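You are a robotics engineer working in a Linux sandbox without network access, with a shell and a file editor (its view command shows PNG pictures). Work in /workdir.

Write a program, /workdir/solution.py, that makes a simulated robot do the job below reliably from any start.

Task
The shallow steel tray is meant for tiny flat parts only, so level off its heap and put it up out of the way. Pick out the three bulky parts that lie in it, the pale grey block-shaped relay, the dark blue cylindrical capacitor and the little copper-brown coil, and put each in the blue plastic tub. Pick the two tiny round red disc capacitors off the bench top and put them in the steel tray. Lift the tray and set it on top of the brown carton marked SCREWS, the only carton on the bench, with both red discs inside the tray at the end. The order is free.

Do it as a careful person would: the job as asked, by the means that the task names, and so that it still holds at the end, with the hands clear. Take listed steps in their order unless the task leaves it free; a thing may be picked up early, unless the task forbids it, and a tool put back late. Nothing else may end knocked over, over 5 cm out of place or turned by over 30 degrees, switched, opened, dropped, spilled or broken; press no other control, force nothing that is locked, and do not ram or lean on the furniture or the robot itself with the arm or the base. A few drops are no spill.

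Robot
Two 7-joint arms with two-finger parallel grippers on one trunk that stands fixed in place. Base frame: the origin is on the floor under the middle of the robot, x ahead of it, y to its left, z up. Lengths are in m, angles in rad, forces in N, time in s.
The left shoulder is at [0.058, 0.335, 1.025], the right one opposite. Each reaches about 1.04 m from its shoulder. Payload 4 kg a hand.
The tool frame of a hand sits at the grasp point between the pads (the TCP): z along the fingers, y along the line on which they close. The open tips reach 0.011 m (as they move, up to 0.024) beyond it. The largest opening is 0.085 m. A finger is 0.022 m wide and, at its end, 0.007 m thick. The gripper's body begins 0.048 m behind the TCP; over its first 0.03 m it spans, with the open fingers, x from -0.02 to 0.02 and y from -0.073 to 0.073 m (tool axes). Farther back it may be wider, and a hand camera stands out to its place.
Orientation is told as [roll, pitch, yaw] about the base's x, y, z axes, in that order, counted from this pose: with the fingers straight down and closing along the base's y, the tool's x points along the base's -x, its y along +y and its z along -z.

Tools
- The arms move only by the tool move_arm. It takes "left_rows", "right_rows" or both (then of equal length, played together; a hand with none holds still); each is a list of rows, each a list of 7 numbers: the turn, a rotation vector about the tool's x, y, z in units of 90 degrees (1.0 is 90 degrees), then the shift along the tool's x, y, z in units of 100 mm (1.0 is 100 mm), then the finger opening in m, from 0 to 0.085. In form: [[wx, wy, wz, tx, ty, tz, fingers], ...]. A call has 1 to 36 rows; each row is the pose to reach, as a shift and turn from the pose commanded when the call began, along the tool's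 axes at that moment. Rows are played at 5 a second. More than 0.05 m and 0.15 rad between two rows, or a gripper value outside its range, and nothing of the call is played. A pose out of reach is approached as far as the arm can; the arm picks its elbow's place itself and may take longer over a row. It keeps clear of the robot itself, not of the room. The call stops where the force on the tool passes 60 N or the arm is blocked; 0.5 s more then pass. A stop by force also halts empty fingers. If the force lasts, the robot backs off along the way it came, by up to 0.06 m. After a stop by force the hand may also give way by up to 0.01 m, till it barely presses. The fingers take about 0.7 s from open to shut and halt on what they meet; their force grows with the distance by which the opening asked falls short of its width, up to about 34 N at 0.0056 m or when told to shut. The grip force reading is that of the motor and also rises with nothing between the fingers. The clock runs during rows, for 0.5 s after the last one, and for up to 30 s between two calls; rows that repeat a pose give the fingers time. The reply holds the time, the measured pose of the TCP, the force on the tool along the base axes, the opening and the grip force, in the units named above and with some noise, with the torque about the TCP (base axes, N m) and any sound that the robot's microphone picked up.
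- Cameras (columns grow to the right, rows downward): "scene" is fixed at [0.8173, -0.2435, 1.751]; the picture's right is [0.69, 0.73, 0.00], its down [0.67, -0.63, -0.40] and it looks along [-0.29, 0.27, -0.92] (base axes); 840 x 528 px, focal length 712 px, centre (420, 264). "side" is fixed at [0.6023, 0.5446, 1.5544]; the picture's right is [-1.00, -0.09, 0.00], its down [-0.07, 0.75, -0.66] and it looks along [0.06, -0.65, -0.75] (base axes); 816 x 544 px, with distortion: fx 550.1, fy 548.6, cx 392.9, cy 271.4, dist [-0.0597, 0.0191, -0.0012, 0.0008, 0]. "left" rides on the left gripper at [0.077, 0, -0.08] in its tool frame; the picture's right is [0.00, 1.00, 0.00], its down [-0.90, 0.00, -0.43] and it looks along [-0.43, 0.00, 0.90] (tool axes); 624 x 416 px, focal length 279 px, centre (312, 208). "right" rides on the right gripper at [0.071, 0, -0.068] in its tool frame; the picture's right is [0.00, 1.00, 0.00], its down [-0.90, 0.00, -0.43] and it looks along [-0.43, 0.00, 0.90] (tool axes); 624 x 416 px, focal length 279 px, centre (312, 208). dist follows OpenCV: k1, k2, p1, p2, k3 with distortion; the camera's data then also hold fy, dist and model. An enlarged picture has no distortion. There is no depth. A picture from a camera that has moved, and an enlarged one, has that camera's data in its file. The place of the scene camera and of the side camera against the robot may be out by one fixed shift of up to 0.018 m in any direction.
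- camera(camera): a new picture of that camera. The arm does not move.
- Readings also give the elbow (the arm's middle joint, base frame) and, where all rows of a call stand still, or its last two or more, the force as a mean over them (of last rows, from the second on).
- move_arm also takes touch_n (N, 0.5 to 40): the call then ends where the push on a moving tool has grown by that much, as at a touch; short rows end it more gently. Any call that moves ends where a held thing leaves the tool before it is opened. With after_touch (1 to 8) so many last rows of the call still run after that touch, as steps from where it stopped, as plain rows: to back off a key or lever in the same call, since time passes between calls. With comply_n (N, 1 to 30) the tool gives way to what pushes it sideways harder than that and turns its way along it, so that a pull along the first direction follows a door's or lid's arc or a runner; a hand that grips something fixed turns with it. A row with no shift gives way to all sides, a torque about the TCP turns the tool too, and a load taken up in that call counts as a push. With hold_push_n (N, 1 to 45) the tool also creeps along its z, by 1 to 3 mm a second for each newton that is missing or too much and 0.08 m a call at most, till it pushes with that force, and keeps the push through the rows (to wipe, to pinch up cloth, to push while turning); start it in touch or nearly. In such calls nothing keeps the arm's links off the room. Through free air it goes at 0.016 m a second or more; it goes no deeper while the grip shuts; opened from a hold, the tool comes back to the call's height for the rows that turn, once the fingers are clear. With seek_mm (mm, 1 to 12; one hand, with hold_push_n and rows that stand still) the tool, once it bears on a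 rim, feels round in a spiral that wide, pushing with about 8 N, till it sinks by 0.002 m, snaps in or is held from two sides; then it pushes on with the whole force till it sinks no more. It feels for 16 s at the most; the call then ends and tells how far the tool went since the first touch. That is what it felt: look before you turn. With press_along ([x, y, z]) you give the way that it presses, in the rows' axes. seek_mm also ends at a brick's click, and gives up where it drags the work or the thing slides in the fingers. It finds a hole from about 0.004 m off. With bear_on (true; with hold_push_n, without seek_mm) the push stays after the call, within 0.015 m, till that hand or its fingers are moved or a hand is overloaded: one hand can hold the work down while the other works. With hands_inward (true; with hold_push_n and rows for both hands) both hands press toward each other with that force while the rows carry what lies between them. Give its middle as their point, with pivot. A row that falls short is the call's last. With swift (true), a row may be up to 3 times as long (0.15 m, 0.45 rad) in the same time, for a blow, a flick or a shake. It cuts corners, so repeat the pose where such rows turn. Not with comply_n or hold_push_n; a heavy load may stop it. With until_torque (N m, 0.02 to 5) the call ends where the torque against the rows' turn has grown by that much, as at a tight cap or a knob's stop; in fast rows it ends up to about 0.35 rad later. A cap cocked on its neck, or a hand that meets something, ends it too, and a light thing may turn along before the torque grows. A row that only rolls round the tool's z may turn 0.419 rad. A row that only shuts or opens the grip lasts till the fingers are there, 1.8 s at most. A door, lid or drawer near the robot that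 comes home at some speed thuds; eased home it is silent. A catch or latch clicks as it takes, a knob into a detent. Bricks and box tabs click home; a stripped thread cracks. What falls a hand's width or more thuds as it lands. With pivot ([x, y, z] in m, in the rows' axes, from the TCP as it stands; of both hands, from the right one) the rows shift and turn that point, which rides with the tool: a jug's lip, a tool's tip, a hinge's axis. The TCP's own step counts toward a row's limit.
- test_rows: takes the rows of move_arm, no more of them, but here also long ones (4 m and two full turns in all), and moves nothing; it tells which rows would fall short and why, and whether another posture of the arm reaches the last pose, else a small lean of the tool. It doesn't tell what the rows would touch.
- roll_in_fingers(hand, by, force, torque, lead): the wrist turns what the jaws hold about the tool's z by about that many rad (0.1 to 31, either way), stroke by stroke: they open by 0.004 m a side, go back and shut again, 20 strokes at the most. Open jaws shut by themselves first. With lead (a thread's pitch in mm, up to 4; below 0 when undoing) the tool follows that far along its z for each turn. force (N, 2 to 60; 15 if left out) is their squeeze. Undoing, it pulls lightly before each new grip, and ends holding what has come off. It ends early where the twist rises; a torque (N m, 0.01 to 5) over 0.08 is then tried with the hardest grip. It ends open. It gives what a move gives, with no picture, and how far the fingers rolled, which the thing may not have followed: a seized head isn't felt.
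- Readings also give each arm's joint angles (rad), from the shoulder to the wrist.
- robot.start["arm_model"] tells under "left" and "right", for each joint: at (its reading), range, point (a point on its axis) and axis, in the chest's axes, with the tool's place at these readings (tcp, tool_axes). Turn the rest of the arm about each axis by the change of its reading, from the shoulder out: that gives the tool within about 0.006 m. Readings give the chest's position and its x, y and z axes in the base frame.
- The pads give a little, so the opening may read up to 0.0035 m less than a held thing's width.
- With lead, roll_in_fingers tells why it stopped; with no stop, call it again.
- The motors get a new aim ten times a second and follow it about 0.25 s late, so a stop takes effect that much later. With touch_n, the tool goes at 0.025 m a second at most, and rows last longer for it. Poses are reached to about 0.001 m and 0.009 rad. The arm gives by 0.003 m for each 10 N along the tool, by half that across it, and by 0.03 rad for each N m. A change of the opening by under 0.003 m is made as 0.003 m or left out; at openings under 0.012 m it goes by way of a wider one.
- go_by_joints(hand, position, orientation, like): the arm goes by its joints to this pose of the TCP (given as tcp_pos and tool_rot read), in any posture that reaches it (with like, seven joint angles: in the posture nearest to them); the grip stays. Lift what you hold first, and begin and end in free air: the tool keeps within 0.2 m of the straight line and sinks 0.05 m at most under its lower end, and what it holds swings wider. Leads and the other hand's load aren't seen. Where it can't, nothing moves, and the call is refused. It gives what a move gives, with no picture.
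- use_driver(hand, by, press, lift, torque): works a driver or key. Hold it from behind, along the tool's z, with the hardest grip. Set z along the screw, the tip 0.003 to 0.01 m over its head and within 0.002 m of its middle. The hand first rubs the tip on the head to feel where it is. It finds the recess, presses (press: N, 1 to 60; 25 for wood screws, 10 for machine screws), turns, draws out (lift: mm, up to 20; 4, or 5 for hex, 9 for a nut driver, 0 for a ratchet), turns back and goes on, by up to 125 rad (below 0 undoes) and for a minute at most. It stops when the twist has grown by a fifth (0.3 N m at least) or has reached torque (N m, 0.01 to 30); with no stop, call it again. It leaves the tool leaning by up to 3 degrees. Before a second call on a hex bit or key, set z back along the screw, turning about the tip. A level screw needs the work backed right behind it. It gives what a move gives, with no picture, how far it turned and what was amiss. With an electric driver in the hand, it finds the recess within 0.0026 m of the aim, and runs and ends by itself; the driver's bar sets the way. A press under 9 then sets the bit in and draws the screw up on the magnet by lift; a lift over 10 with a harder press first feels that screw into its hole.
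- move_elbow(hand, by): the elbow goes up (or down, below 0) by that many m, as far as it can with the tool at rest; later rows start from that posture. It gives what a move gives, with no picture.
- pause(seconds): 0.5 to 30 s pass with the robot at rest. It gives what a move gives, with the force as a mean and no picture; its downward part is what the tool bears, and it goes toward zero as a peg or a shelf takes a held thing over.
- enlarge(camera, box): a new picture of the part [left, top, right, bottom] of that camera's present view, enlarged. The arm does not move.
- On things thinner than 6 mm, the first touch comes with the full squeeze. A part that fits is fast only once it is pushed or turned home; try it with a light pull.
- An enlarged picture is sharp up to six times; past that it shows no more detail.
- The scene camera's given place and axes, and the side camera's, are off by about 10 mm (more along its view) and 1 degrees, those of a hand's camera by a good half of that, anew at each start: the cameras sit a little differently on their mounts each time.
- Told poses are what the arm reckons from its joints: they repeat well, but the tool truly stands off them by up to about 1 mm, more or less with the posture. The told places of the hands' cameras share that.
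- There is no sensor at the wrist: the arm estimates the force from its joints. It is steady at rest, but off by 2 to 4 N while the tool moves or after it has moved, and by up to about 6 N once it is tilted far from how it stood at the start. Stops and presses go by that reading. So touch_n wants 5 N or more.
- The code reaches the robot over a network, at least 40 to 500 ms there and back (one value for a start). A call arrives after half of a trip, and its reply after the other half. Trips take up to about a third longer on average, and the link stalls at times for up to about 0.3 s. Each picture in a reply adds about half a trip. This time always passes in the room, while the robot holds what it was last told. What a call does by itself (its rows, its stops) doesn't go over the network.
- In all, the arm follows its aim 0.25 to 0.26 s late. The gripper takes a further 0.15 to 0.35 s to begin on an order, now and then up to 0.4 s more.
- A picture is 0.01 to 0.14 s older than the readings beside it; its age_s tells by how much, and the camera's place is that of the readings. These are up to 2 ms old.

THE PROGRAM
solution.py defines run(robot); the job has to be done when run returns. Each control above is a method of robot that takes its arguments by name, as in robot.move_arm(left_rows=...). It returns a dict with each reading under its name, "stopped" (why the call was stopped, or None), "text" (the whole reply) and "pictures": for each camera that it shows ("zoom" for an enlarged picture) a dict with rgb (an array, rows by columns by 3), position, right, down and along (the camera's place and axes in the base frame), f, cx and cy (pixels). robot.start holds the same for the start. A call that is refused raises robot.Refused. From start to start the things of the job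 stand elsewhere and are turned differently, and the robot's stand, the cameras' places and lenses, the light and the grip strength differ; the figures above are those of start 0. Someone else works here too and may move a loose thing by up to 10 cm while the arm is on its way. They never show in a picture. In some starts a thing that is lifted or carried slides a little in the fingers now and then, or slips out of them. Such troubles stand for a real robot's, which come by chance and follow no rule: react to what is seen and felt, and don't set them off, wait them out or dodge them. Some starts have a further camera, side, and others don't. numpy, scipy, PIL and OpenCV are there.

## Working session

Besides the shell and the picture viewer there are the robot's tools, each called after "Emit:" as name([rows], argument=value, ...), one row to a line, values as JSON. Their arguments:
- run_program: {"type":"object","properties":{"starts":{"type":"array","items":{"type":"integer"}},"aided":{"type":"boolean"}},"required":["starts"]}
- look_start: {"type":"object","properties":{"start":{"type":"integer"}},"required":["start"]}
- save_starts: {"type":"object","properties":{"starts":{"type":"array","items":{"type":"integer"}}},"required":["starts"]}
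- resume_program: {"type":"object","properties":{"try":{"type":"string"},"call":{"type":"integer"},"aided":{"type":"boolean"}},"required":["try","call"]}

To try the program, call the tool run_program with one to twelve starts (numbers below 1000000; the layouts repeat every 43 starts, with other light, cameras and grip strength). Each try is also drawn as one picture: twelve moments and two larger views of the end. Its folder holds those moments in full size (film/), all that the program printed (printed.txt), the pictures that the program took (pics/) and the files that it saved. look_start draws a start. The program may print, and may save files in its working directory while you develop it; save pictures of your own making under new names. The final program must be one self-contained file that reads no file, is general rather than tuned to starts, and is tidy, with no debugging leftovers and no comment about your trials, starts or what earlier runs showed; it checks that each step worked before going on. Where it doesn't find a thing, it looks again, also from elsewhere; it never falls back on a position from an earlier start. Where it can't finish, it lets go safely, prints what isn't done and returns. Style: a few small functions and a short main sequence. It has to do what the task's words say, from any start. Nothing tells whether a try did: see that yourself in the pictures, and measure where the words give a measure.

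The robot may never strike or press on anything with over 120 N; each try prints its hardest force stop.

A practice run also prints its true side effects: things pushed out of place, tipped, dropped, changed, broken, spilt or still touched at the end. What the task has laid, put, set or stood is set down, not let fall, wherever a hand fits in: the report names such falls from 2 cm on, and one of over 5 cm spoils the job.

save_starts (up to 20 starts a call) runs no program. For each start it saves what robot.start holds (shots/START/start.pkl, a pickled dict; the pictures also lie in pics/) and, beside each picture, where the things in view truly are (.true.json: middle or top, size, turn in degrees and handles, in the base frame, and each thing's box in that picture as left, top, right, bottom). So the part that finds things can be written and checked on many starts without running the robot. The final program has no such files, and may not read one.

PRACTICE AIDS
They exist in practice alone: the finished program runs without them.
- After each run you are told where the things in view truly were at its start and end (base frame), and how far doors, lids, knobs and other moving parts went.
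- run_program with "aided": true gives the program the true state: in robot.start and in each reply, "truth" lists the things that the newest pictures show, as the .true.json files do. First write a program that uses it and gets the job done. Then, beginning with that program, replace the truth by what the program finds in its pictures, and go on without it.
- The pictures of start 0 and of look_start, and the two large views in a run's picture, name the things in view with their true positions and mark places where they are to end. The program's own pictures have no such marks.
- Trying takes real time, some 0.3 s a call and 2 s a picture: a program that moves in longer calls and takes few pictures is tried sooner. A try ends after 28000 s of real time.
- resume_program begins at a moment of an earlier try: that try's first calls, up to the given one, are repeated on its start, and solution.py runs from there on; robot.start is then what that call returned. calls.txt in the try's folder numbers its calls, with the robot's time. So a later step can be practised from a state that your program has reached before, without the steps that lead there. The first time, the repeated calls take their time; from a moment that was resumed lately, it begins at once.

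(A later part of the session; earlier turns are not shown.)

```bash
cd /workdir && ls && wc -l src/* && cat src/a_geom.py src/b_vision.py
```

```text
__pycache__
base.py
build.sh
dev.py
dl.sh
ed.py
fid.py
fid2.py
fid3.py
lg.py
lit.py
lit2.py
lit3.py
mont.py
pics
probe2.py
runs
shots
show.sh
sim.py
sm.sh
solution.py
src
start0
t1.py
t10.py
t11.py
t12.py
t13.py
t2.py
t3.py
t4.py
t5.py
t6.py
t7.py
t8.py
t9.py
tab.py
tab2.py
vt.py
x15.py
x17.py
x19.py
xs.py
  156 src/a_geom.py
  240 src/b_vision.py
  182 src/c_arm.py
  160 src/d_plan.py
  220 src/e_job.py
   82 src/z_dev.py
 1040 total
"""Move the tray's bulky parts to the tub, put the two red discs in the tray, set it on the carton.

Everything is found with the hand cameras, which are first calibrated against the bench top.
Poses are 4x4 matrices in the base frame; lengths are in m and angles in rad.
"""
import itertools
import warnings
from dataclasses import dataclass, replace

import cv2
import numpy as np
from scipy.optimize import least_squares
from scipy.spatial import ConvexHull
from scipy.spatial.transform import Rotation

UP = np.array([0.0, 0.0, 1.0])
WRIST, REACH = 0.3095, 0.722    # TCP to wrist, and farthest wrist from the shoulder
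MOST_SPIN = np.radians(128)     # of the camera's side, away from straight outward
HALF_PAD, WIDE = 0.011, 0.085
HOVER = 0.06                    # the last look is taken this far back from a grip
HIGH, LOW = 0.15, 0.09          # heights of travel above the bench: over the carton, over the rest
BENCH_GUESS = 0.76              # only aims the first pictures; the height is then measured
THIN_LITTER, LITTER = 0.0025, 0.0065    # the heights of resistors and wires, and of screws
ATTEMPTS = 7

# Survey pictures: aim x, aim y (mirrored for the right hand), distance, spin and lean in degrees.
SURVEY = [(0.72, 0.22, 0.34, -110, 10), (0.72, 0.10, 0.28, -55, 15), (0.74, 0.05, 0.36, 0, 25),
          (0.74, 0.30, 0.36, 0, 25), (0.68, 0.25, 0.30, 55, 15), (0.74, 0.20, 0.34, 105, 10)]


@dataclass(frozen=True)
class Shape:
    """How a kind of thing looks; a tone is log(R/G), log(G/B), log brightness against the bench."""
    name: str
    size: tuple         # length, width, height
    outline: float      # the height at which its outline shows from above
    tone: tuple
    spread: tuple       # how far its tone may stray
    least_score: float
    zoom: float = 1.0   # of the close looks
    bite: float = 0.0   # the height at which the pads are centred on it
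    wall: float = 0.0   # thickness of wall and floor, if it is hollow

    @property
    def bulky(self):
        return self.size[0] > 0.05


TRAY = Shape("tray", (.130, .090, .020), .019, (-.08, -.12, 0), (.07, .07, 9), .8, 1, .011, .004)
TUB = Shape("tub", (.130, .070, .040), .040, (-.28, -.62, 0), (.2, .25, 9), .8, wall=.005)
CARTON = Shape("carton", (.190, .150, .090), .090, (.09, .15, .25), (.06, .07, .5), .65)
RELAY = Shape("relay", (.028, .020, .022), .022, (-.07, -.17, .5), (.05, .05, .25), .8, 1.6, .009)
COIL = Shape("coil", (.016, .011, .011), .006, (.40, .21, 0), (.17, .17, 9), .8, 1.6, .005)
CAPACITOR = Shape("capacitor", (.030, .014, .014), .007, (-.10, -.60, -.3), (.08, .2, .5), .8, 1.6, .006)
DISC = Shape("disc", (.009, .009, .004), .003, (.78, 0, 0), (.27, .2, 9), .9, 3, .0007)


@dataclass(frozen=True)
class Thing:
    """A thing as it was seen: the middle of its foot and the heading of its length."""
    shape: Shape
    foot: np.ndarray
    yaw: float = 0.0
    score: float = 0.0

    @property
    def pose(self):
        return frame(self.foot, Rotation.from_euler("z", self.yaw))

    @property
    def floor(self):
        """The middle of the surface on which other things lie in it or on it."""
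        return self.foot + (self.shape.wall or self.shape.size[2]) * UP

    def covers(self, points, margin=0.0):
        """Which of the points are within its footprint, grown by the margin."""
        local = np.abs(apply(np.linalg.inv(self.pose), points))
        return (local[..., :2] < np.array(self.shape.size[:2]) / 2 + margin).all(-1)

    def takes(self, shape, points):
        """At which of the points a thing of that shape would be well in it or on it."""
        return self.covers(points, -shape.size[1] / 4)


# ---------------------------------------------------------------- geometry

def frame(position, rotation):
    """Poses from positions and rotations, one or many."""
    matrix = rotation.as_matrix()
    poses = np.zeros(matrix.shape[:-2] + (4, 4))
    poses[..., :3, :3], poses[..., :3, 3], poses[..., 3, 3] = matrix, position, 1
    return poses


def attitude(heading, lean=0.0, roll=0.0):
    """Fingers down, with the camera's side toward the heading and the fingers leaning that way."""
    angles = np.broadcast_arrays(heading, -lean, roll + np.pi)
    return Rotation.from_euler("ZYX", np.stack(angles, -1))


def apply(poses, points):
    if poses.ndim == 2:
        return points @ poses[:3, :3].T + poses[:3, 3]
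    return points @ poses[:, :3, :3].transpose(0, 2, 1) + poses[:, None, :3, 3]


def shifted(poses, offset):
    poses = poses.copy()
    poses[..., :3, 3] += offset
    return poses


def backed(poses, distance):
    return shifted(poses, -np.asarray(distance)[..., None] * poses[..., :3, 2])


def wrap(angle, period=2 * np.pi):
    return (angle + period / 2) % period - period / 2


def plane(centre, half, cell):
    """A level square grid of points; its rows run along x and its columns along y."""
    steps = np.arange(-round(half / cell), round(half / cell) + 1) * cell
    return centre + np.stack(np.broadcast_arrays(steps[:, None], steps, 0.0), -1)


def combinations(*choices):
    return np.array(list(itertools.product(*choices))).T


def block(low, high, spacing):
    """Points that fill a box."""
    counts = np.ceil(np.abs(np.subtract(high, low)) / spacing).astype(int) + 1
    return combinations(*map(np.linspace, low, high, counts)).T


def tip(opening):
    """How far the finger tips reach beyond the TCP."""
    return np.sqrt(0.0572 ** 2 - (opening / 2 - 0.005) ** 2) - 0.0332


def fingers(opening):
    """Points on the fingers, as a list of convex pieces from the pads back to the links."""
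    inner, end = opening / 2, tip(opening)
    boxes = [((-.011, inner, end), (.011, inner + .007, end - .004), .002),
             ((-.011, inner, end - .004), (.011, inner + .007, end - .036), .007),
             ((-.007, inner + .008, end - .006), (.007, inner + .013, end - .036), .007),
             ((-.012, inner + .010, end - .039), (.012, inner + .021, end - .042), .011),
             ((-.014, inner + .005, end - .044), (.014, inner + .031, end - .05), .01),
             ((-.020, 0, -.045), (.020, max(.062, inner + .031), -.07), .02)]
    return [block(*box) * (1, side, 1) for box in boxes for side in (-1, 1)]


def gripper(opening):
    """Points on the fingers, the gripper's body and its camera."""
    return np.vstack([*fingers(opening), block((-.04, -.04, -.095), (.093, .04, -.08), .027)])


# ---------------------------------------------------------------- seeing

def tones(rgb):
    red, green, blue = np.log(rgb.astype(np.float32) + 8).transpose(2, 0, 1)
    return np.dstack([red - green, green - blue, (red + green + blue) / 3])


def camera_pose(picture):
    axes = np.column_stack([picture[axis] for axis in ("right", "down", "along")])
    return frame(picture["position"], Rotation.from_matrix(axes))


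def blur(image, sigma):
    return cv2.GaussianBlur(image, (0, 0), sigma)


class View:
    """A hand camera's picture; hidden lists the convex pieces of the hand and its load."""

    def __init__(self, picture, head, hidden):
        self.rgb, self.focal = picture["rgb"], picture["f"]
        self.centre = np.array([picture["cx"], picture["cy"]]) - 0.5
        self.head, self.hidden = head, hidden
        self.camera = self.told = camera_pose(picture)
        self.tone = None

    def corrected(self, error):
        """The camera's true pose, given the shift and turn of its mount."""
        mount = frame(error[:3], Rotation.from_rotvec(error[3:6]))
        return self.head @ mount @ np.linalg.inv(self.head) @ self.told

    def develop(self, error, bench_tone):
        """Apply the calibration and blank out what the hand hides."""
        self.camera = self.corrected(error)
        mask = np.zeros(self.rgb.shape[:2], np.uint8)
        for points in self.hidden:
            hull = cv2.convexHull(self.pixels(points).astype(np.int32))
            cv2.fillConvexPoly(mask, hull, 1)
            cv2.polylines(mask, [hull], True, 1, int(self.focal / 25))
        self.tone = blur(tones(self.rgb) - np.float32(bench_tone), 0.6)
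        self.tone[mask > 0] = np.nan
        return self

    def pixels(self, points):
        local = apply(np.linalg.inv(self.camera), points)
        return self.focal * local[..., :2] / np.maximum(local[..., 2:], 0.01) + self.centre

    def sample(self, grid):
        """The tones at a grid of points; NaN where the picture doesn't show them."""
        return cv2.remap(self.tone, self.pixels(grid).astype(np.float32), None,
                         cv2.INTER_LINEAR, borderValue=[np.nan] * 3)


def matched_rays(views):
    """For each feature that two views share: their indices, and its ray in either camera."""
    sift = cv2.SIFT_create(2000, contrastThreshold=0.015, enable_precise_upscale=True)
    features = [sift.detectAndCompute(cv2.cvtColor(view.rgb, cv2.COLOR_RGB2GRAY), None)
                for view in views]
    pairs, rays = [], []
    for pair in itertools.combinations(range(len(views)), 2):
        for best, second in cv2.BFMatcher().knnMatch(*(features[i][1] for i in pair), k=2):
            if best.distance < 0.8 * second.distance:
                pairs.append(pair)
                rays.append([[*(features[i][0][k].pt - views[i].centre) / views[i].focal, 1]
                             for i, k in zip(pair, (best.queryIdx, best.trainIdx))])
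    return np.array(pairs), np.array(rays)


def fit_mount(views):
    """The error of the camera's mount and points on the bench top, or None if the views don't agree."""
    pairs, rays = matched_rays(views)

    def sights(error, chosen):
        cameras = np.array([view.corrected(error) for view in views])[pairs[chosen]]
        return cameras[..., :3, 3], np.einsum("nkab,nkb->nka", cameras[..., :3, :3], rays[chosen])

    def crossings(error, chosen=slice(None)):
        origin, ray = sights(error, chosen)
        normal, base = np.cross(ray[:, 0], ray[:, 1]), origin[:, 1] - origin[:, 0]
        area = np.linalg.norm(normal, axis=1)
        depth = (np.cross(base, ray[:, 1]) * normal).sum(1) / area ** 2
        return (base * normal).sum(1) / area, origin[:, 0, 2] + depth * ray[:, 0, 2]

    def on_bench(error):
        origin, ray = sights(error, likely)
        return origin + ray * ((error[6] - origin[..., 2]) / ray[..., 2])[..., None]

    gap, height = crossings(np.zeros(6))
    likely = (abs(gap) < 0.025) & (abs(height - BENCH_GUESS) < 0.15)
    rough = least_squares(lambda error: crossings(error, likely)[0] * 1000, np.zeros(6),
                          loss="cauchy", f_scale=0.5, x_scale=0.01, bounds=(-0.04, 0.04)).x
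    gap, height = crossings(rough)
    likely &= abs(gap) < 0.0015
    bench = max(height[likely], key=lambda z: (abs(height[likely] - z) < 0.002).sum(), default=0)
    likely &= abs(height - bench) < 0.003
    if likely.sum() < 60:
        return None
    fit = least_squares(lambda error: np.diff(on_bench(error)[..., :2], axis=1).ravel() * 1000,
                        [*rough, bench], loss="cauchy", f_scale=0.4, x_scale=0.01)
    return (fit.x[:6], on_bench(fit.x)[:, 0]) if np.median(abs(fit.fun)) < 0.5 else None


def bench_tone(views, error, points):
    """The usual tone of the bench top round those of its points that lie straight ahead."""
    points = points[np.argsort(abs(points[:, 1]))[:len(points) // 4]]
    patches = points[:, None] + block((-0.008, -0.008, 0), (0.008, 0.008, 0), 0.004)
    return np.nanmedian([view.develop(error, 0).sample(patches) for view in views], (0, 1, 2))


def evidence(views, shape, grid, cell):
    """Over all views: how like the shape each point is coloured, and the tone's steps in x, y."""
    reach = max(1, round(0.0007 / cell))
    layers = []
    for view in views:
        tone = view.sample(grid)
        likeness = np.exp(-(((tone - shape.tone) / shape.spread) ** 2).sum(-1) / 2)
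        steps = [np.roll(tone, reach, axis) - np.roll(tone, -reach, axis) for axis in (0, 1)]
        layers.append(np.dstack([likeness, *steps]).astype(np.float32))
    seen = np.isfinite(layers).sum(0)
    return np.float32(np.nansum(layers, 0) / (0.75 * seen + 0.25 * len(views)))


def outline_scores(layers, yaw, length, width):
    """How well a rectangle of this size (in cells) fits at each cell, by colour and by edges."""
    size = layers.shape[:2]
    turn = cv2.getRotationMatrix2D(((size[0] - 1) / 2,) * 2, -np.degrees(yaw), 1)
    layers = cv2.warpAffine(layers, turn, size)

    def mean(image, rows, columns):
        return cv2.blur(image, (int(columns) // 2 * 2 + 1, int(rows) // 2 * 2 + 1))

    def edges(steps, rows, columns, axis, span):
        strength = np.linalg.norm(mean(steps, rows, columns), axis=-1)
        strength /= strength + 0.2
        return sum(np.roll(strength, side * round(span / 2), axis) for side in (-1, 1))

    rim = 0.25 * width + 2
    share = length * width / ((length + rim) * (width + rim))
    inside = mean(layers[..., 0], length, width)
    around = (mean(layers[..., 0], length + rim, width + rim) - share * inside) / (1 - share)
    along = np.float32(np.cos(yaw)) * layers[..., 1:4] + np.float32(np.sin(yaw)) * layers[..., 4:]
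    across = np.float32(np.cos(yaw)) * layers[..., 4:] - np.float32(np.sin(yaw)) * layers[..., 1:4]
    sides = edges(along, 1, 0.7 * width, 0, length) + edges(across, 0.8 * length, 1, 1, width)
    return cv2.warpAffine(inside - around + sides / 4, turn, size, flags=cv2.WARP_INVERSE_MAP | 1)


def anywhere(points):
    return np.ones(points.shape[:-1], bool)


def outside(things, margin):
    """A test for points that none of the things covers."""
    return lambda points: anywhere(points) & ~np.any([t.covers(points, margin) for t in things], 0)


def best_fit(views, shape, centre, radius, cell, yaws, allowed=anywhere):
    length, width, _ = shape.size
    grid = plane(centre, radius + 0.8 * length, cell)
    layers = evidence(views, shape, grid + shape.outline * UP, cell)
    barred = (np.linalg.norm(grid - centre, axis=-1) > radius) | ~allowed(grid)
    fits = []
    for yaw in yaws:
        scores = outline_scores(layers, yaw, length / cell, width / cell)
        scores[barred] = -1
        fits.append(Thing(shape, grid.reshape(-1, 3)[scores.argmax()], yaw, scores.max()))
    return max(fits, key=lambda thing: thing.score)


def locate(views, shape, centre, radius, allowed=anywhere, sure=1.0):
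    """The best match for the shape standing at the centre's height within the radius, or None."""
    cell = min(shape.size[1] / 9, 0.002)
    turns = 1 if shape is DISC else 45 if shape.bulky else 12
    rough = best_fit(views, shape, centre, radius, cell, np.arange(turns) * np.pi / turns, allowed)
    yaws = rough.yaw + np.linspace(-1, 1, min(turns, 13)) * np.pi / turns
    fine = best_fit(views, shape, rough.foot, 2.5 * cell, cell / 4, yaws, allowed)
    return fine if fine.score > sure * shape.least_score else None


def matches(views, shape, centre, radius, allowed, seen, sure=1.0):
    """Matches for the shape, best first; each is added to those seen, which are left out."""
    def unseen(points):
        return allowed(points) & outside([t for t in seen if t.shape is shape], 0.008)(points)

    while thing := locate(views, shape, centre, radius, unseen, sure):
        seen.append(thing)
        yield thing


def is_round(views, disc):
    """Whether the red patch is a disc of the right size, and not a switch or a wire."""
    cell = 0.0004
    red = evidence(views, DISC, plane(disc.foot + DISC.outline * UP, 0.011, cell), cell)[..., 0] > 0.3
    if red.sum() < 100:
        return False
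    narrow, wide = 4 * cell * np.sqrt(np.linalg.eigvalsh(np.cov(np.nonzero(red))))
    return 0.0075 < narrow and wide < 0.0125 and wide < 1.35 * narrow


def lead_heading(views, disc):
    """The way that a disc's two bright wire leads point."""
    cell, headings = 0.0002, np.radians(np.arange(0, 360, 2))[:, None]
    grid = plane(disc.foot + 0.002 * UP, 0.015, cell)
    blue = [view.sample(grid) @ np.float32([-1 / 3, -2 / 3, 1]) for view in views]
    thin = np.nanmean([cv2.morphologyEx(blur(image, 0.8), cv2.MORPH_TOPHAT, np.ones((7, 7)))
                       for image in blue], 0)
    thin = np.sqrt(np.nan_to_num(thin, posinf=0, neginf=0).clip(0))
    out = np.linspace(0.0055, 0.012, 20)
    support = 1.0
    for side in (-1, 1):
        lead = (out + 1j * side * (0.001 + 0.075 * out)) * np.exp(1j * headings) / cell
        columns, rows = (np.float32(part + len(grid) // 2) for part in (lead.imag, lead.real))
        support = support * cv2.remap(thin, columns, rows, cv2.INTER_LINEAR).mean(1)
    return headings[support.argmax(), 0]


def relief(views, grid):
    """How high the bulky things stand above the grid, by stereo."""
    heights, costs = np.arange(0, 0.05, 0.002), []
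    for height in heights:
        samples = [view.sample(grid + height * UP) for view in views]
        gaps = [first - second for first, second in itertools.combinations(samples, 2)]
        gap = np.nanmean([abs(gap - np.nanmedian(gap[::4, ::4], (0, 1))).sum(-1) for gap in gaps], 0)
        costs.append(blur(np.nan_to_num(gap, nan=np.nanmedian(gap)), 1.5))
    costs = np.array(costs)
    costs[1:] = 1.25 * costs[1:] + np.median(costs[0]) * (0.2 + 15 * heights[1:, None, None])
    tall = cv2.morphologyEx(np.float32(heights[costs.argmin(0)]), cv2.MORPH_OPEN, np.ones((7, 7)))
    return tall * (tall > LITTER)


def litter(views, disc, grid):
    """Where small things lie round the disc: their edges are crisp, the bench's marks soft or tiny."""
    samples = [view.sample(grid + 0.0015 * UP) for view in views]
    detail = [blur(np.linalg.norm(tone - blur(tone, 1.5), axis=-1), 1.5) for tone in samples]
    ahead, aside, _ = np.moveaxis(apply(np.linalg.inv(disc.pose), grid), -1, 0)
    own = (np.hypot(ahead, aside) < 0.0066) | (abs(ahead - 0.007) < 0.007) & (abs(aside) < 0.0042)
    _, labels, stats, _ = cv2.connectedComponentsWithStats(np.uint8((np.nanmean(detail, 0) > 0.04) & ~own))
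    areas = stats[labels, cv2.CC_STAT_AREA] * np.linalg.norm(grid[1, 0] - grid[0, 0]) ** 2
    return cv2.erode(np.uint8((labels > 0) & (areas > 0.000009)), np.ones((3, 3))) > 0
```

```bash
cd /workdir && cat src/c_arm.py src/d_plan.py
```

```text
# ---------------------------------------------------------------- moving

class Arm:
    """One arm with its gripper and its hand camera."""

    def __init__(self, robot, side):
        self.robot, self.side, self.reading = robot, side, robot.start
        self.sign = 1 if side == "left" else -1
        self.shoulder = np.add(robot.start["chest position"], (0.058, 0.335 * self.sign, 0))
        self.mount = np.linalg.inv(self.pose) @ camera_pose(robot.start["pictures"][side])
        self.calibration = None     # the mount's error and the bench's tone
        self.bench = BENCH_GUESS
        self.opening = WIDE
        self.load = None
        self.left_at = None         # where the last load was let go or lost

    @property
    def pose(self):
        turn = Rotation.from_euler("xyz", self.reading[f"{self.side}_tool_rot"])
        return frame(self.reading[f"{self.side}_tcp_pos"], turn * Rotation.from_euler("y", np.pi))

    @property
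    def width(self):
        return self.reading[f"{self.side}_grip_width"]

    def holds(self, grip):
        gone = "left the tool" in (self.reading["stopped"] or "")
        return not gone and grip.squeeze + 0.0012 < self.width < grip.width + 0.014

    def bearing(self, points):
        return np.arctan2(points[..., 1] - self.shoulder[1], points[..., 0] - self.shoulder[0])

    def wrist(self, poses):
        return poses[..., :3, 3] - WRIST * poses[..., :3, 2] - self.shoulder

    def reaches(self, poses):
        heading = np.arctan2(poses[..., 1, 0], poses[..., 0, 0])
        spin = wrap(heading - self.bearing(poses[..., :3, 3]))
        return (np.linalg.norm(self.wrist(poses), axis=-1) < REACH) & (abs(spin) < MOST_SPIN)

    def drawn_in(self, pose):
        """The pose, moved toward the shoulder if it is out of reach."""
        wrist = self.wrist(pose)
        allowed = np.sqrt((REACH + 0.006) ** 2 - wrist[2] ** 2) / np.hypot(*wrist[:2])
        return shifted(pose, min(allowed - 1, 0) * wrist * (1, 1, 0))

    def unfold(self, pose):
        """A pose as place, lean and spin, which can be blended without overwinding the wrist."""
        axis = np.cross(pose[:3, 2], UP)
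        lean = axis / np.sinc(np.arccos(min(-pose[2, 2], 1)) / np.pi)
        x, y, _ = Rotation.from_rotvec(-lean).apply(pose[:3, 0])
        middle = self.bearing(pose[:3, 3]) - 0.4 * self.sign
        return np.r_[pose[:3, 3], lean, middle + wrap(np.arctan2(y, x) - middle)]

    def go(self, *waypoints, step=0.04, rest=2, **guard):
        """Move through the waypoints; returns why the move was stopped, or None."""
        path = []
        for start, end in itertools.pairwise(map(self.unfold, [self.pose, *waypoints])):
            count = max(np.linalg.norm((end - start)[:3]) / step,
                        np.linalg.norm((end - start)[3:]) / (3 * max(step, 0.01)))
            path += list(np.linspace(start, end, int(count) + 2)[1:])
        path = np.array(path + path[-1:] * rest)
        poses = frame(path[:, :3], Rotation.from_rotvec(path[:, 3:6]) * attitude(path[:, 6]))
        for chunk in np.array_split(poses, len(poses) // 36 + 1):
            moves = np.linalg.inv(self.pose) @ chunk
            turns = Rotation.from_matrix(moves[:, :3, :3]).as_rotvec() / (np.pi / 2)
            rows = np.column_stack([turns, moves[:, :3, 3] * 10, np.full(len(chunk), self.opening)])
            self.reading = self.robot.move_arm(**{f"{self.side}_rows": rows.tolist()}, **guard)
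            if self.load and not self.holds(self.load.grip):
                self.forget_load()
                return "the load is gone"
            if self.reading["stopped"]:
                break
        return self.reading["stopped"]

    def travel(self, target, height=HIGH, opening=None):
        """Go up, across with the TCP at least this high above the bench, and down to the target."""
        up, over = (self.drawn_in(shifted(pose, max(self.bench + height - pose[2, 3], 0) * UP))
                    for pose in (self.pose, target))
        if self.load or opening in (None, self.opening):
            return self.go(up, over, self.drawn_in(target), step=0.02 if self.load else 0.04)
        self.go(up, rest=0)
        self.opening = opening
        return self.go(over, rest=3) or self.go(self.drawn_in(target))

    def park(self):
        self.travel(frame((0.42, 0.45 * self.sign, self.bench + 0.3), attitude(0.0)), opening=WIDE)

    def set_fingers(self, opening):
        self.opening = opening
        self.go(self.pose, rest=4)

    def touch_down(self, pose, force=5):
        """Go gently along the fingers till they meet something; returns how far above the pose."""
        self.go(backed(pose, 0.006), step=0.005, rest=0, touch_n=force + 3)
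        self.go(backed(pose, -0.006), step=0.0015, rest=0, touch_n=force)
        return self.pose[2, 3] - pose[2, 3]

    def take(self, thing, grip, pose):
        """Feel for the floor beside the thing, grip it and lift it a little; let go if that fails."""
        if self.touch_down(pose) < 0.006:
            self.go(backed(self.pose, -0.0005 if thing.shape is DISC else thing.shape.bite / 4))
            self.set_fingers(grip.squeeze)
            if self.holds(grip):
                self.load = Load(thing, grip, self.pose)
                self.go(self.drawn_in(shifted(self.pose, 0.015 * UP)), step=0.005)
        if not self.load:
            self.let_go(grip.width + grip.slack)

    def forget_load(self):
        if self.load:
            self.left_at, self.load = apply(self.pose, self.load.points.mean(0)), None

    def let_go(self, opening):
        self.forget_load()
        self.set_fingers(opening)
        self.go(backed(self.pose, 0.045), step=0.015, rest=0)

    def put_back(self):
        """Return the load, if there is one, to where it was taken from."""
        if load := self.load:
            self.travel(backed(load.taken, HOVER))
            self.touch_down(load.taken)
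            self.let_go(load.release)

    def viewpoint(self, point, distance, spin=0.0, lean=0.445):
        """The pose that puts the camera this far from the point; by default right above it."""
        bearing = self.bearing(point)
        pose = frame(point, attitude(bearing, lean) * Rotation.from_euler("z", -spin))
        camera = pose @ self.mount
        return shifted(pose, point - camera[:3, 3] - distance * camera[:3, 2])

    def look(self, point=None, zoom=1):
        """A picture from where the hand is, enlarged round the point."""
        pose = self.pose
        head = pose @ self.mount
        if zoom == 1:
            picture = self.robot.camera(camera=self.side)["pictures"][self.side]
        else:
            whole = View(self.robot.start["pictures"][self.side], head, [])
            whole.camera, size = head, np.array(whole.rgb.shape[1::-1])
            middle = whole.pixels(point).clip(size / zoom / 2, size - size / zoom / 2)
            box = np.r_[middle - size / zoom / 2, middle + size / zoom / 2].astype(int).tolist()
            picture = self.robot.enlarge(camera=self.side, box=box)["pictures"]["zoom"]
        pieces = fingers(self.width) + ([self.load.points] if self.load else [])
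        view = View(picture, head, [apply(pose, piece) for piece in pieces])
        return view.develop(*self.calibration) if self.calibration else view

    def overlook(self, point, zoom):
        """Three pictures from above the point; a held tray stays level and off to the side."""
        above, spread = self.viewpoint(point, 0.26), 0.025
        if self.load and self.load.thing.shape is TRAY:
            offset = (point - self.pose[:3, 3]) * (1, 1, 0) + 0.05 * UP
            above, spread = shifted(self.pose, offset), 0.07
        views = []
        for offset in ((0, -1, 0), (0, 1, 0), (-1.8, 0, 0)):
            self.travel(shifted(above, spread * np.array(offset)), opening=WIDE)
            views.append(self.look(point, zoom))
        return views

    def survey(self, nearer=0.0):
        """Wide pictures of this arm's side of the bench, from several sides."""
        views = []
        for x, y, distance, spin, lean in SURVEY:
            point = np.array([x - nearer, y * self.sign, self.bench])
            self.travel(self.viewpoint(point, distance, *np.radians([spin * self.sign, lean])),
                        opening=WIDE)
            views.append(self.look())
        return views

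    def calibrate(self):
        """Survey the bench till the camera's mount and the bench's height are known."""
        views = []
        for nearer in (0, 0.03, -0.03):
            views += self.survey(nearer)
            if result := fit_mount(views):
                error, points = result
                self.calibration, self.bench = (error, bench_tone(views, error, points)), points[0, 2]
                return [view.develop(*self.calibration) for view in views]
        return []


# ---------------------------------------------------------------- choosing poses

@dataclass(frozen=True)
class Grip:
    """A way to take a thing: the spot between the pads and their heading, in the thing's frame."""
    spot: tuple
    heading: float
    width: float
    slack: float = 0.010    # the fingers come down this much wider
    squeeze: float = 0.0    # the opening asked for to hold it
    cost: float = 0.0
    leans: tuple = (0, 45)  # least and most lean, most skew and most roll, in degrees
    skew: int = 10
    roll: int = 10

    def tilts(self):
        """Every allowed flip, skew, lean and roll of the hand."""
        leans = np.arange(self.leans[0], self.leans[1] + 1, 2.5)
        return np.radians(combinations((0, 180), range(-self.skew, self.skew + 1, 5),
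                                       {*leans, *-leans}, range(-self.roll, self.roll + 1, 5)))


ENDWISE = np.pi / 2
GRIPS = {
    RELAY: [Grip((0, 0), 0, .020), Grip((0, 0), ENDWISE, .028, cost=.2)],
    COIL: [Grip((0, 0), 0, .0115), Grip((0, 0), 0, .0115, .005, cost=.2),
           Grip((0, 0), ENDWISE, .018, .018, cost=1.5)],
    CAPACITOR: [Grip((0, 0), 0, .0145), Grip((0, 0), 0, .0145, .005, cost=.2),
                Grip((0, 0), ENDWISE, .033, .018, cost=1.5)],
    DISC: [Grip((x, 0), 0, .009, slack, .006, cost + 250 * abs(x), skew=15, roll=0)
           for x in (-.001, 0, .001) for slack, cost in ((.0065, 0), (.004, .15))]
    + [Grip((.004, 0), ENDWISE, .0165, slack, .012, cost, (0, 30), skew=5, roll=0)
       for slack, cost in ((.0075, .6), (.0045, .8))],
    TRAY: [Grip((x, y), 0, .003, .014, cost=12 * abs(x), skew=0, roll=0)
           for x in (-.03, -.015, 0, .015, .03) for y in (-.043, .043)]
    + [Grip((x, y), ENDWISE, .003, .014, cost=.4 + 12 * abs(y), skew=0, roll=0)
       for x in (-.063, .063) for y in (-.015, 0, .015)],
}


@dataclass(frozen=True)
class Load:
    """What a hand holds: the thing as it lay, the grip, and the tool's pose as it was taken."""
    thing: Thing
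    grip: Grip
    taken: np.ndarray

    @property
    def points(self):
        """Points on the thing, in the tool's frame."""
        length, width, height = self.thing.shape.size
        box = block((-length / 2, -width / 2, 0), (length / 2, width / 2, height), length / 8)
        return apply(np.linalg.inv(self.taken) @ self.thing.pose, box)

    @property
    def release(self):
        return self.grip.width + 0.007


def distance_to(mask, cell):
    return cv2.distanceTransform(np.uint8(~mask), cv2.DIST_L2, 5) * cell


class Terrain:
    """How crowded the space above a spot is, in layers that are thinnest near the floor."""
    CELL, HALF, HEIGHT, LAYERS = 0.001, 0.13, 0.1, 60

    def __init__(self, centre, things, views=(), target=None):
        self.centre, grid = centre, plane(centre, self.HALF, self.CELL)
        top, gap = np.zeros(grid.shape[:2]), 1.0
        if target:
            top = relief(views, plane(target.foot, self.HALF, self.CELL)) + target.foot[2]
            top[target.covers(grid, 0.006 if target.shape.bulky else 0.002)] = 0
        if target and target.shape is DISC:
            fine = plane(target.foot, self.HALF, self.CELL / 3)
            gap = distance_to(litter(views, target, fine), self.CELL / 3)[::3, ::3]
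        for thing in sorted(things, key=lambda thing: thing.foot[2]):
            top[thing.covers(grid)] = thing.foot[2] + thing.shape.size[2]
            top[thing.covers(grid, -thing.shape.wall)] = thing.floor[2]
        self.crowding = np.zeros((self.LAYERS + 1, *top.shape))
        for layer in range(self.LAYERS):
            height = self.HEIGHT * (layer / self.LAYERS) ** 2
            solid = top > centre[2] + max(height, 0.002)
            room = distance_to(solid, self.CELL) - distance_to(~solid, self.CELL)
            self.crowding[layer] = 3 * (1 - room / (0.0045 + height / 20)).clip(0, 3) ** 2
            for litter_height, weight in ((THIN_LITTER, 4), (LITTER, 0.5)):
                room = np.hypot(gap, max(height - litter_height, 0))
                self.crowding[layer] += weight * (1 - room / 0.003).clip(0) ** 2

    def cost(self, points):
        x, y, z = np.moveaxis(points - self.centre, -1, 0)
        index = np.array([np.sqrt(abs(z) / self.HEIGHT) * self.LAYERS,
                          (x + self.HALF) / self.CELL + 0.5, (y + self.HALF) / self.CELL + 0.5])
        cells = np.ravel_multi_index(index.astype(int), self.crowding.shape, mode="clip")
        return self.crowding.take(cells).max(-1, initial=0)


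def cheapest(arm, terrain, poses, costs, points, failed):
    """Slide the poses down to the floor; the cost and pose of the best that is in reach and new."""
    corners = points[ConvexHull(points).vertices]
    lowest = (poses[:, 2, :3] @ corners.T).min(1) + poses[:, 2, 3]
    poses = backed(poses, (lowest - terrain.centre[2]) / poses[:, 2, 2])
    for pose in failed:
        difference = (poses - pose)[:, :3] * (1, 3, 1, 70)
        costs = costs + 0.8 * np.exp(-(difference ** 2).sum((1, 2)))
    order = np.argsort(costs)
    order = order[arm.reaches(poses[order])]
    least, best = np.inf, None
    for chunk in np.array_split(order, len(order) // 500 + 1):
        for some in (points[:0], points[::23], points):
            totals = costs[chunk] + terrain.cost(apply(poses[chunk], some))
            chunk, totals = chunk[totals < least], totals[totals < least]
        if len(chunk):
            least, best = totals.min(), poses[chunk[totals.argmin()]]
    return least, best


def plan_pick(arm, terrain, thing, failed, least_lean=0.0):
    """The pose and grip of the clearest way to take the thing."""
    plans = []
    for grip in GRIPS[thing.shape]:
        flip, skew, lean, roll = grip.tilts()
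        poses = frame(apply(thing.pose, np.r_[grip.spot, thing.shape.bite]),
                      attitude(thing.yaw + grip.heading + flip + skew, lean, roll))
        from_corner = np.minimum(thing.shape.bite / 2 / np.sin(abs(lean) + 1e-6), HALF_PAD)
        poses = shifted(poses, np.copysign(HALF_PAD - from_corner, lean)[:, None] * poses[:, :3, 0])
        costs = (grip.cost + 2 * (abs(lean) - 0.3) ** 2 + 0.1 * (lean < 0) + 10 * skew ** 2
                 + 12 * roll ** 2 + 30 * (least_lean - lean).clip(0) * (least_lean > 0))
        points = np.vstack([gripper(grip.width + grip.slack), *fingers(grip.width)[:4]])
        plans.append((*cheapest(arm, terrain, poses, costs, points, failed), grip))
    return min(plans, key=lambda plan: plan[0])[1:]


def plan_put(arm, terrain, container, spots, failed):
    """The clearest pose that sets the load on one of the spots (x, y, cost) of the container."""
    load = arm.load
    _, lean, roll = Rotation.from_matrix(load.taken[:3, :3] * (1, -1, -1)).as_euler("ZYX")
    tilts = [0] if load.thing.shape is TRAY else [-20, -10, 0, 10, 20]
    heading, more_lean, more_roll = np.radians(combinations(range(0, 360, 10), tilts, tilts))
    heading += container.yaw
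    poses = frame(container.floor + load.thing.shape.size[2] / 2 * UP,
                  attitude(heading, more_lean - lean, more_roll + roll))
    poses = shifted(poses, -poses[:, :3, :3] @ load.points.mean(0))
    costs = 2 * (more_lean ** 2 + more_roll ** 2) + 0.03 * wrap(heading - arm.bearing(container.foot)) ** 2
    poses = np.vstack([shifted(poses, container.pose[:3, :2] @ spot[:2]) for spot in spots])
    costs = np.concatenate([costs + spot[2] for spot in spots])
    way_in = [load.points - (0, 0, back) for back in (0, 0.015, 0.03)]
    return cheapest(arm, terrain, poses, costs, np.vstack([gripper(load.release), *way_in]), failed)[1]


def free_spots(container, contents):
    """Spots (x, y, cost) in the container: the tub is filled from its ends, others from the middle."""
    if container.shape is TUB:
        x, y = combinations(np.linspace(-.048, .048, 33), np.linspace(-.012, .012, 5))
        return np.column_stack([x, y, 20 * (.048 - abs(x)) * (len(contents) < 2)])
    x, y = combinations(np.linspace(-.03, .03, 5), (-.015, 0, .015))
    points = apply(container.pose, np.column_stack([x, y, 0 * x]))
    return np.column_stack([x, y, 15 * np.hypot(x, y) + ~outside(contents, 0.018)(points)])
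```

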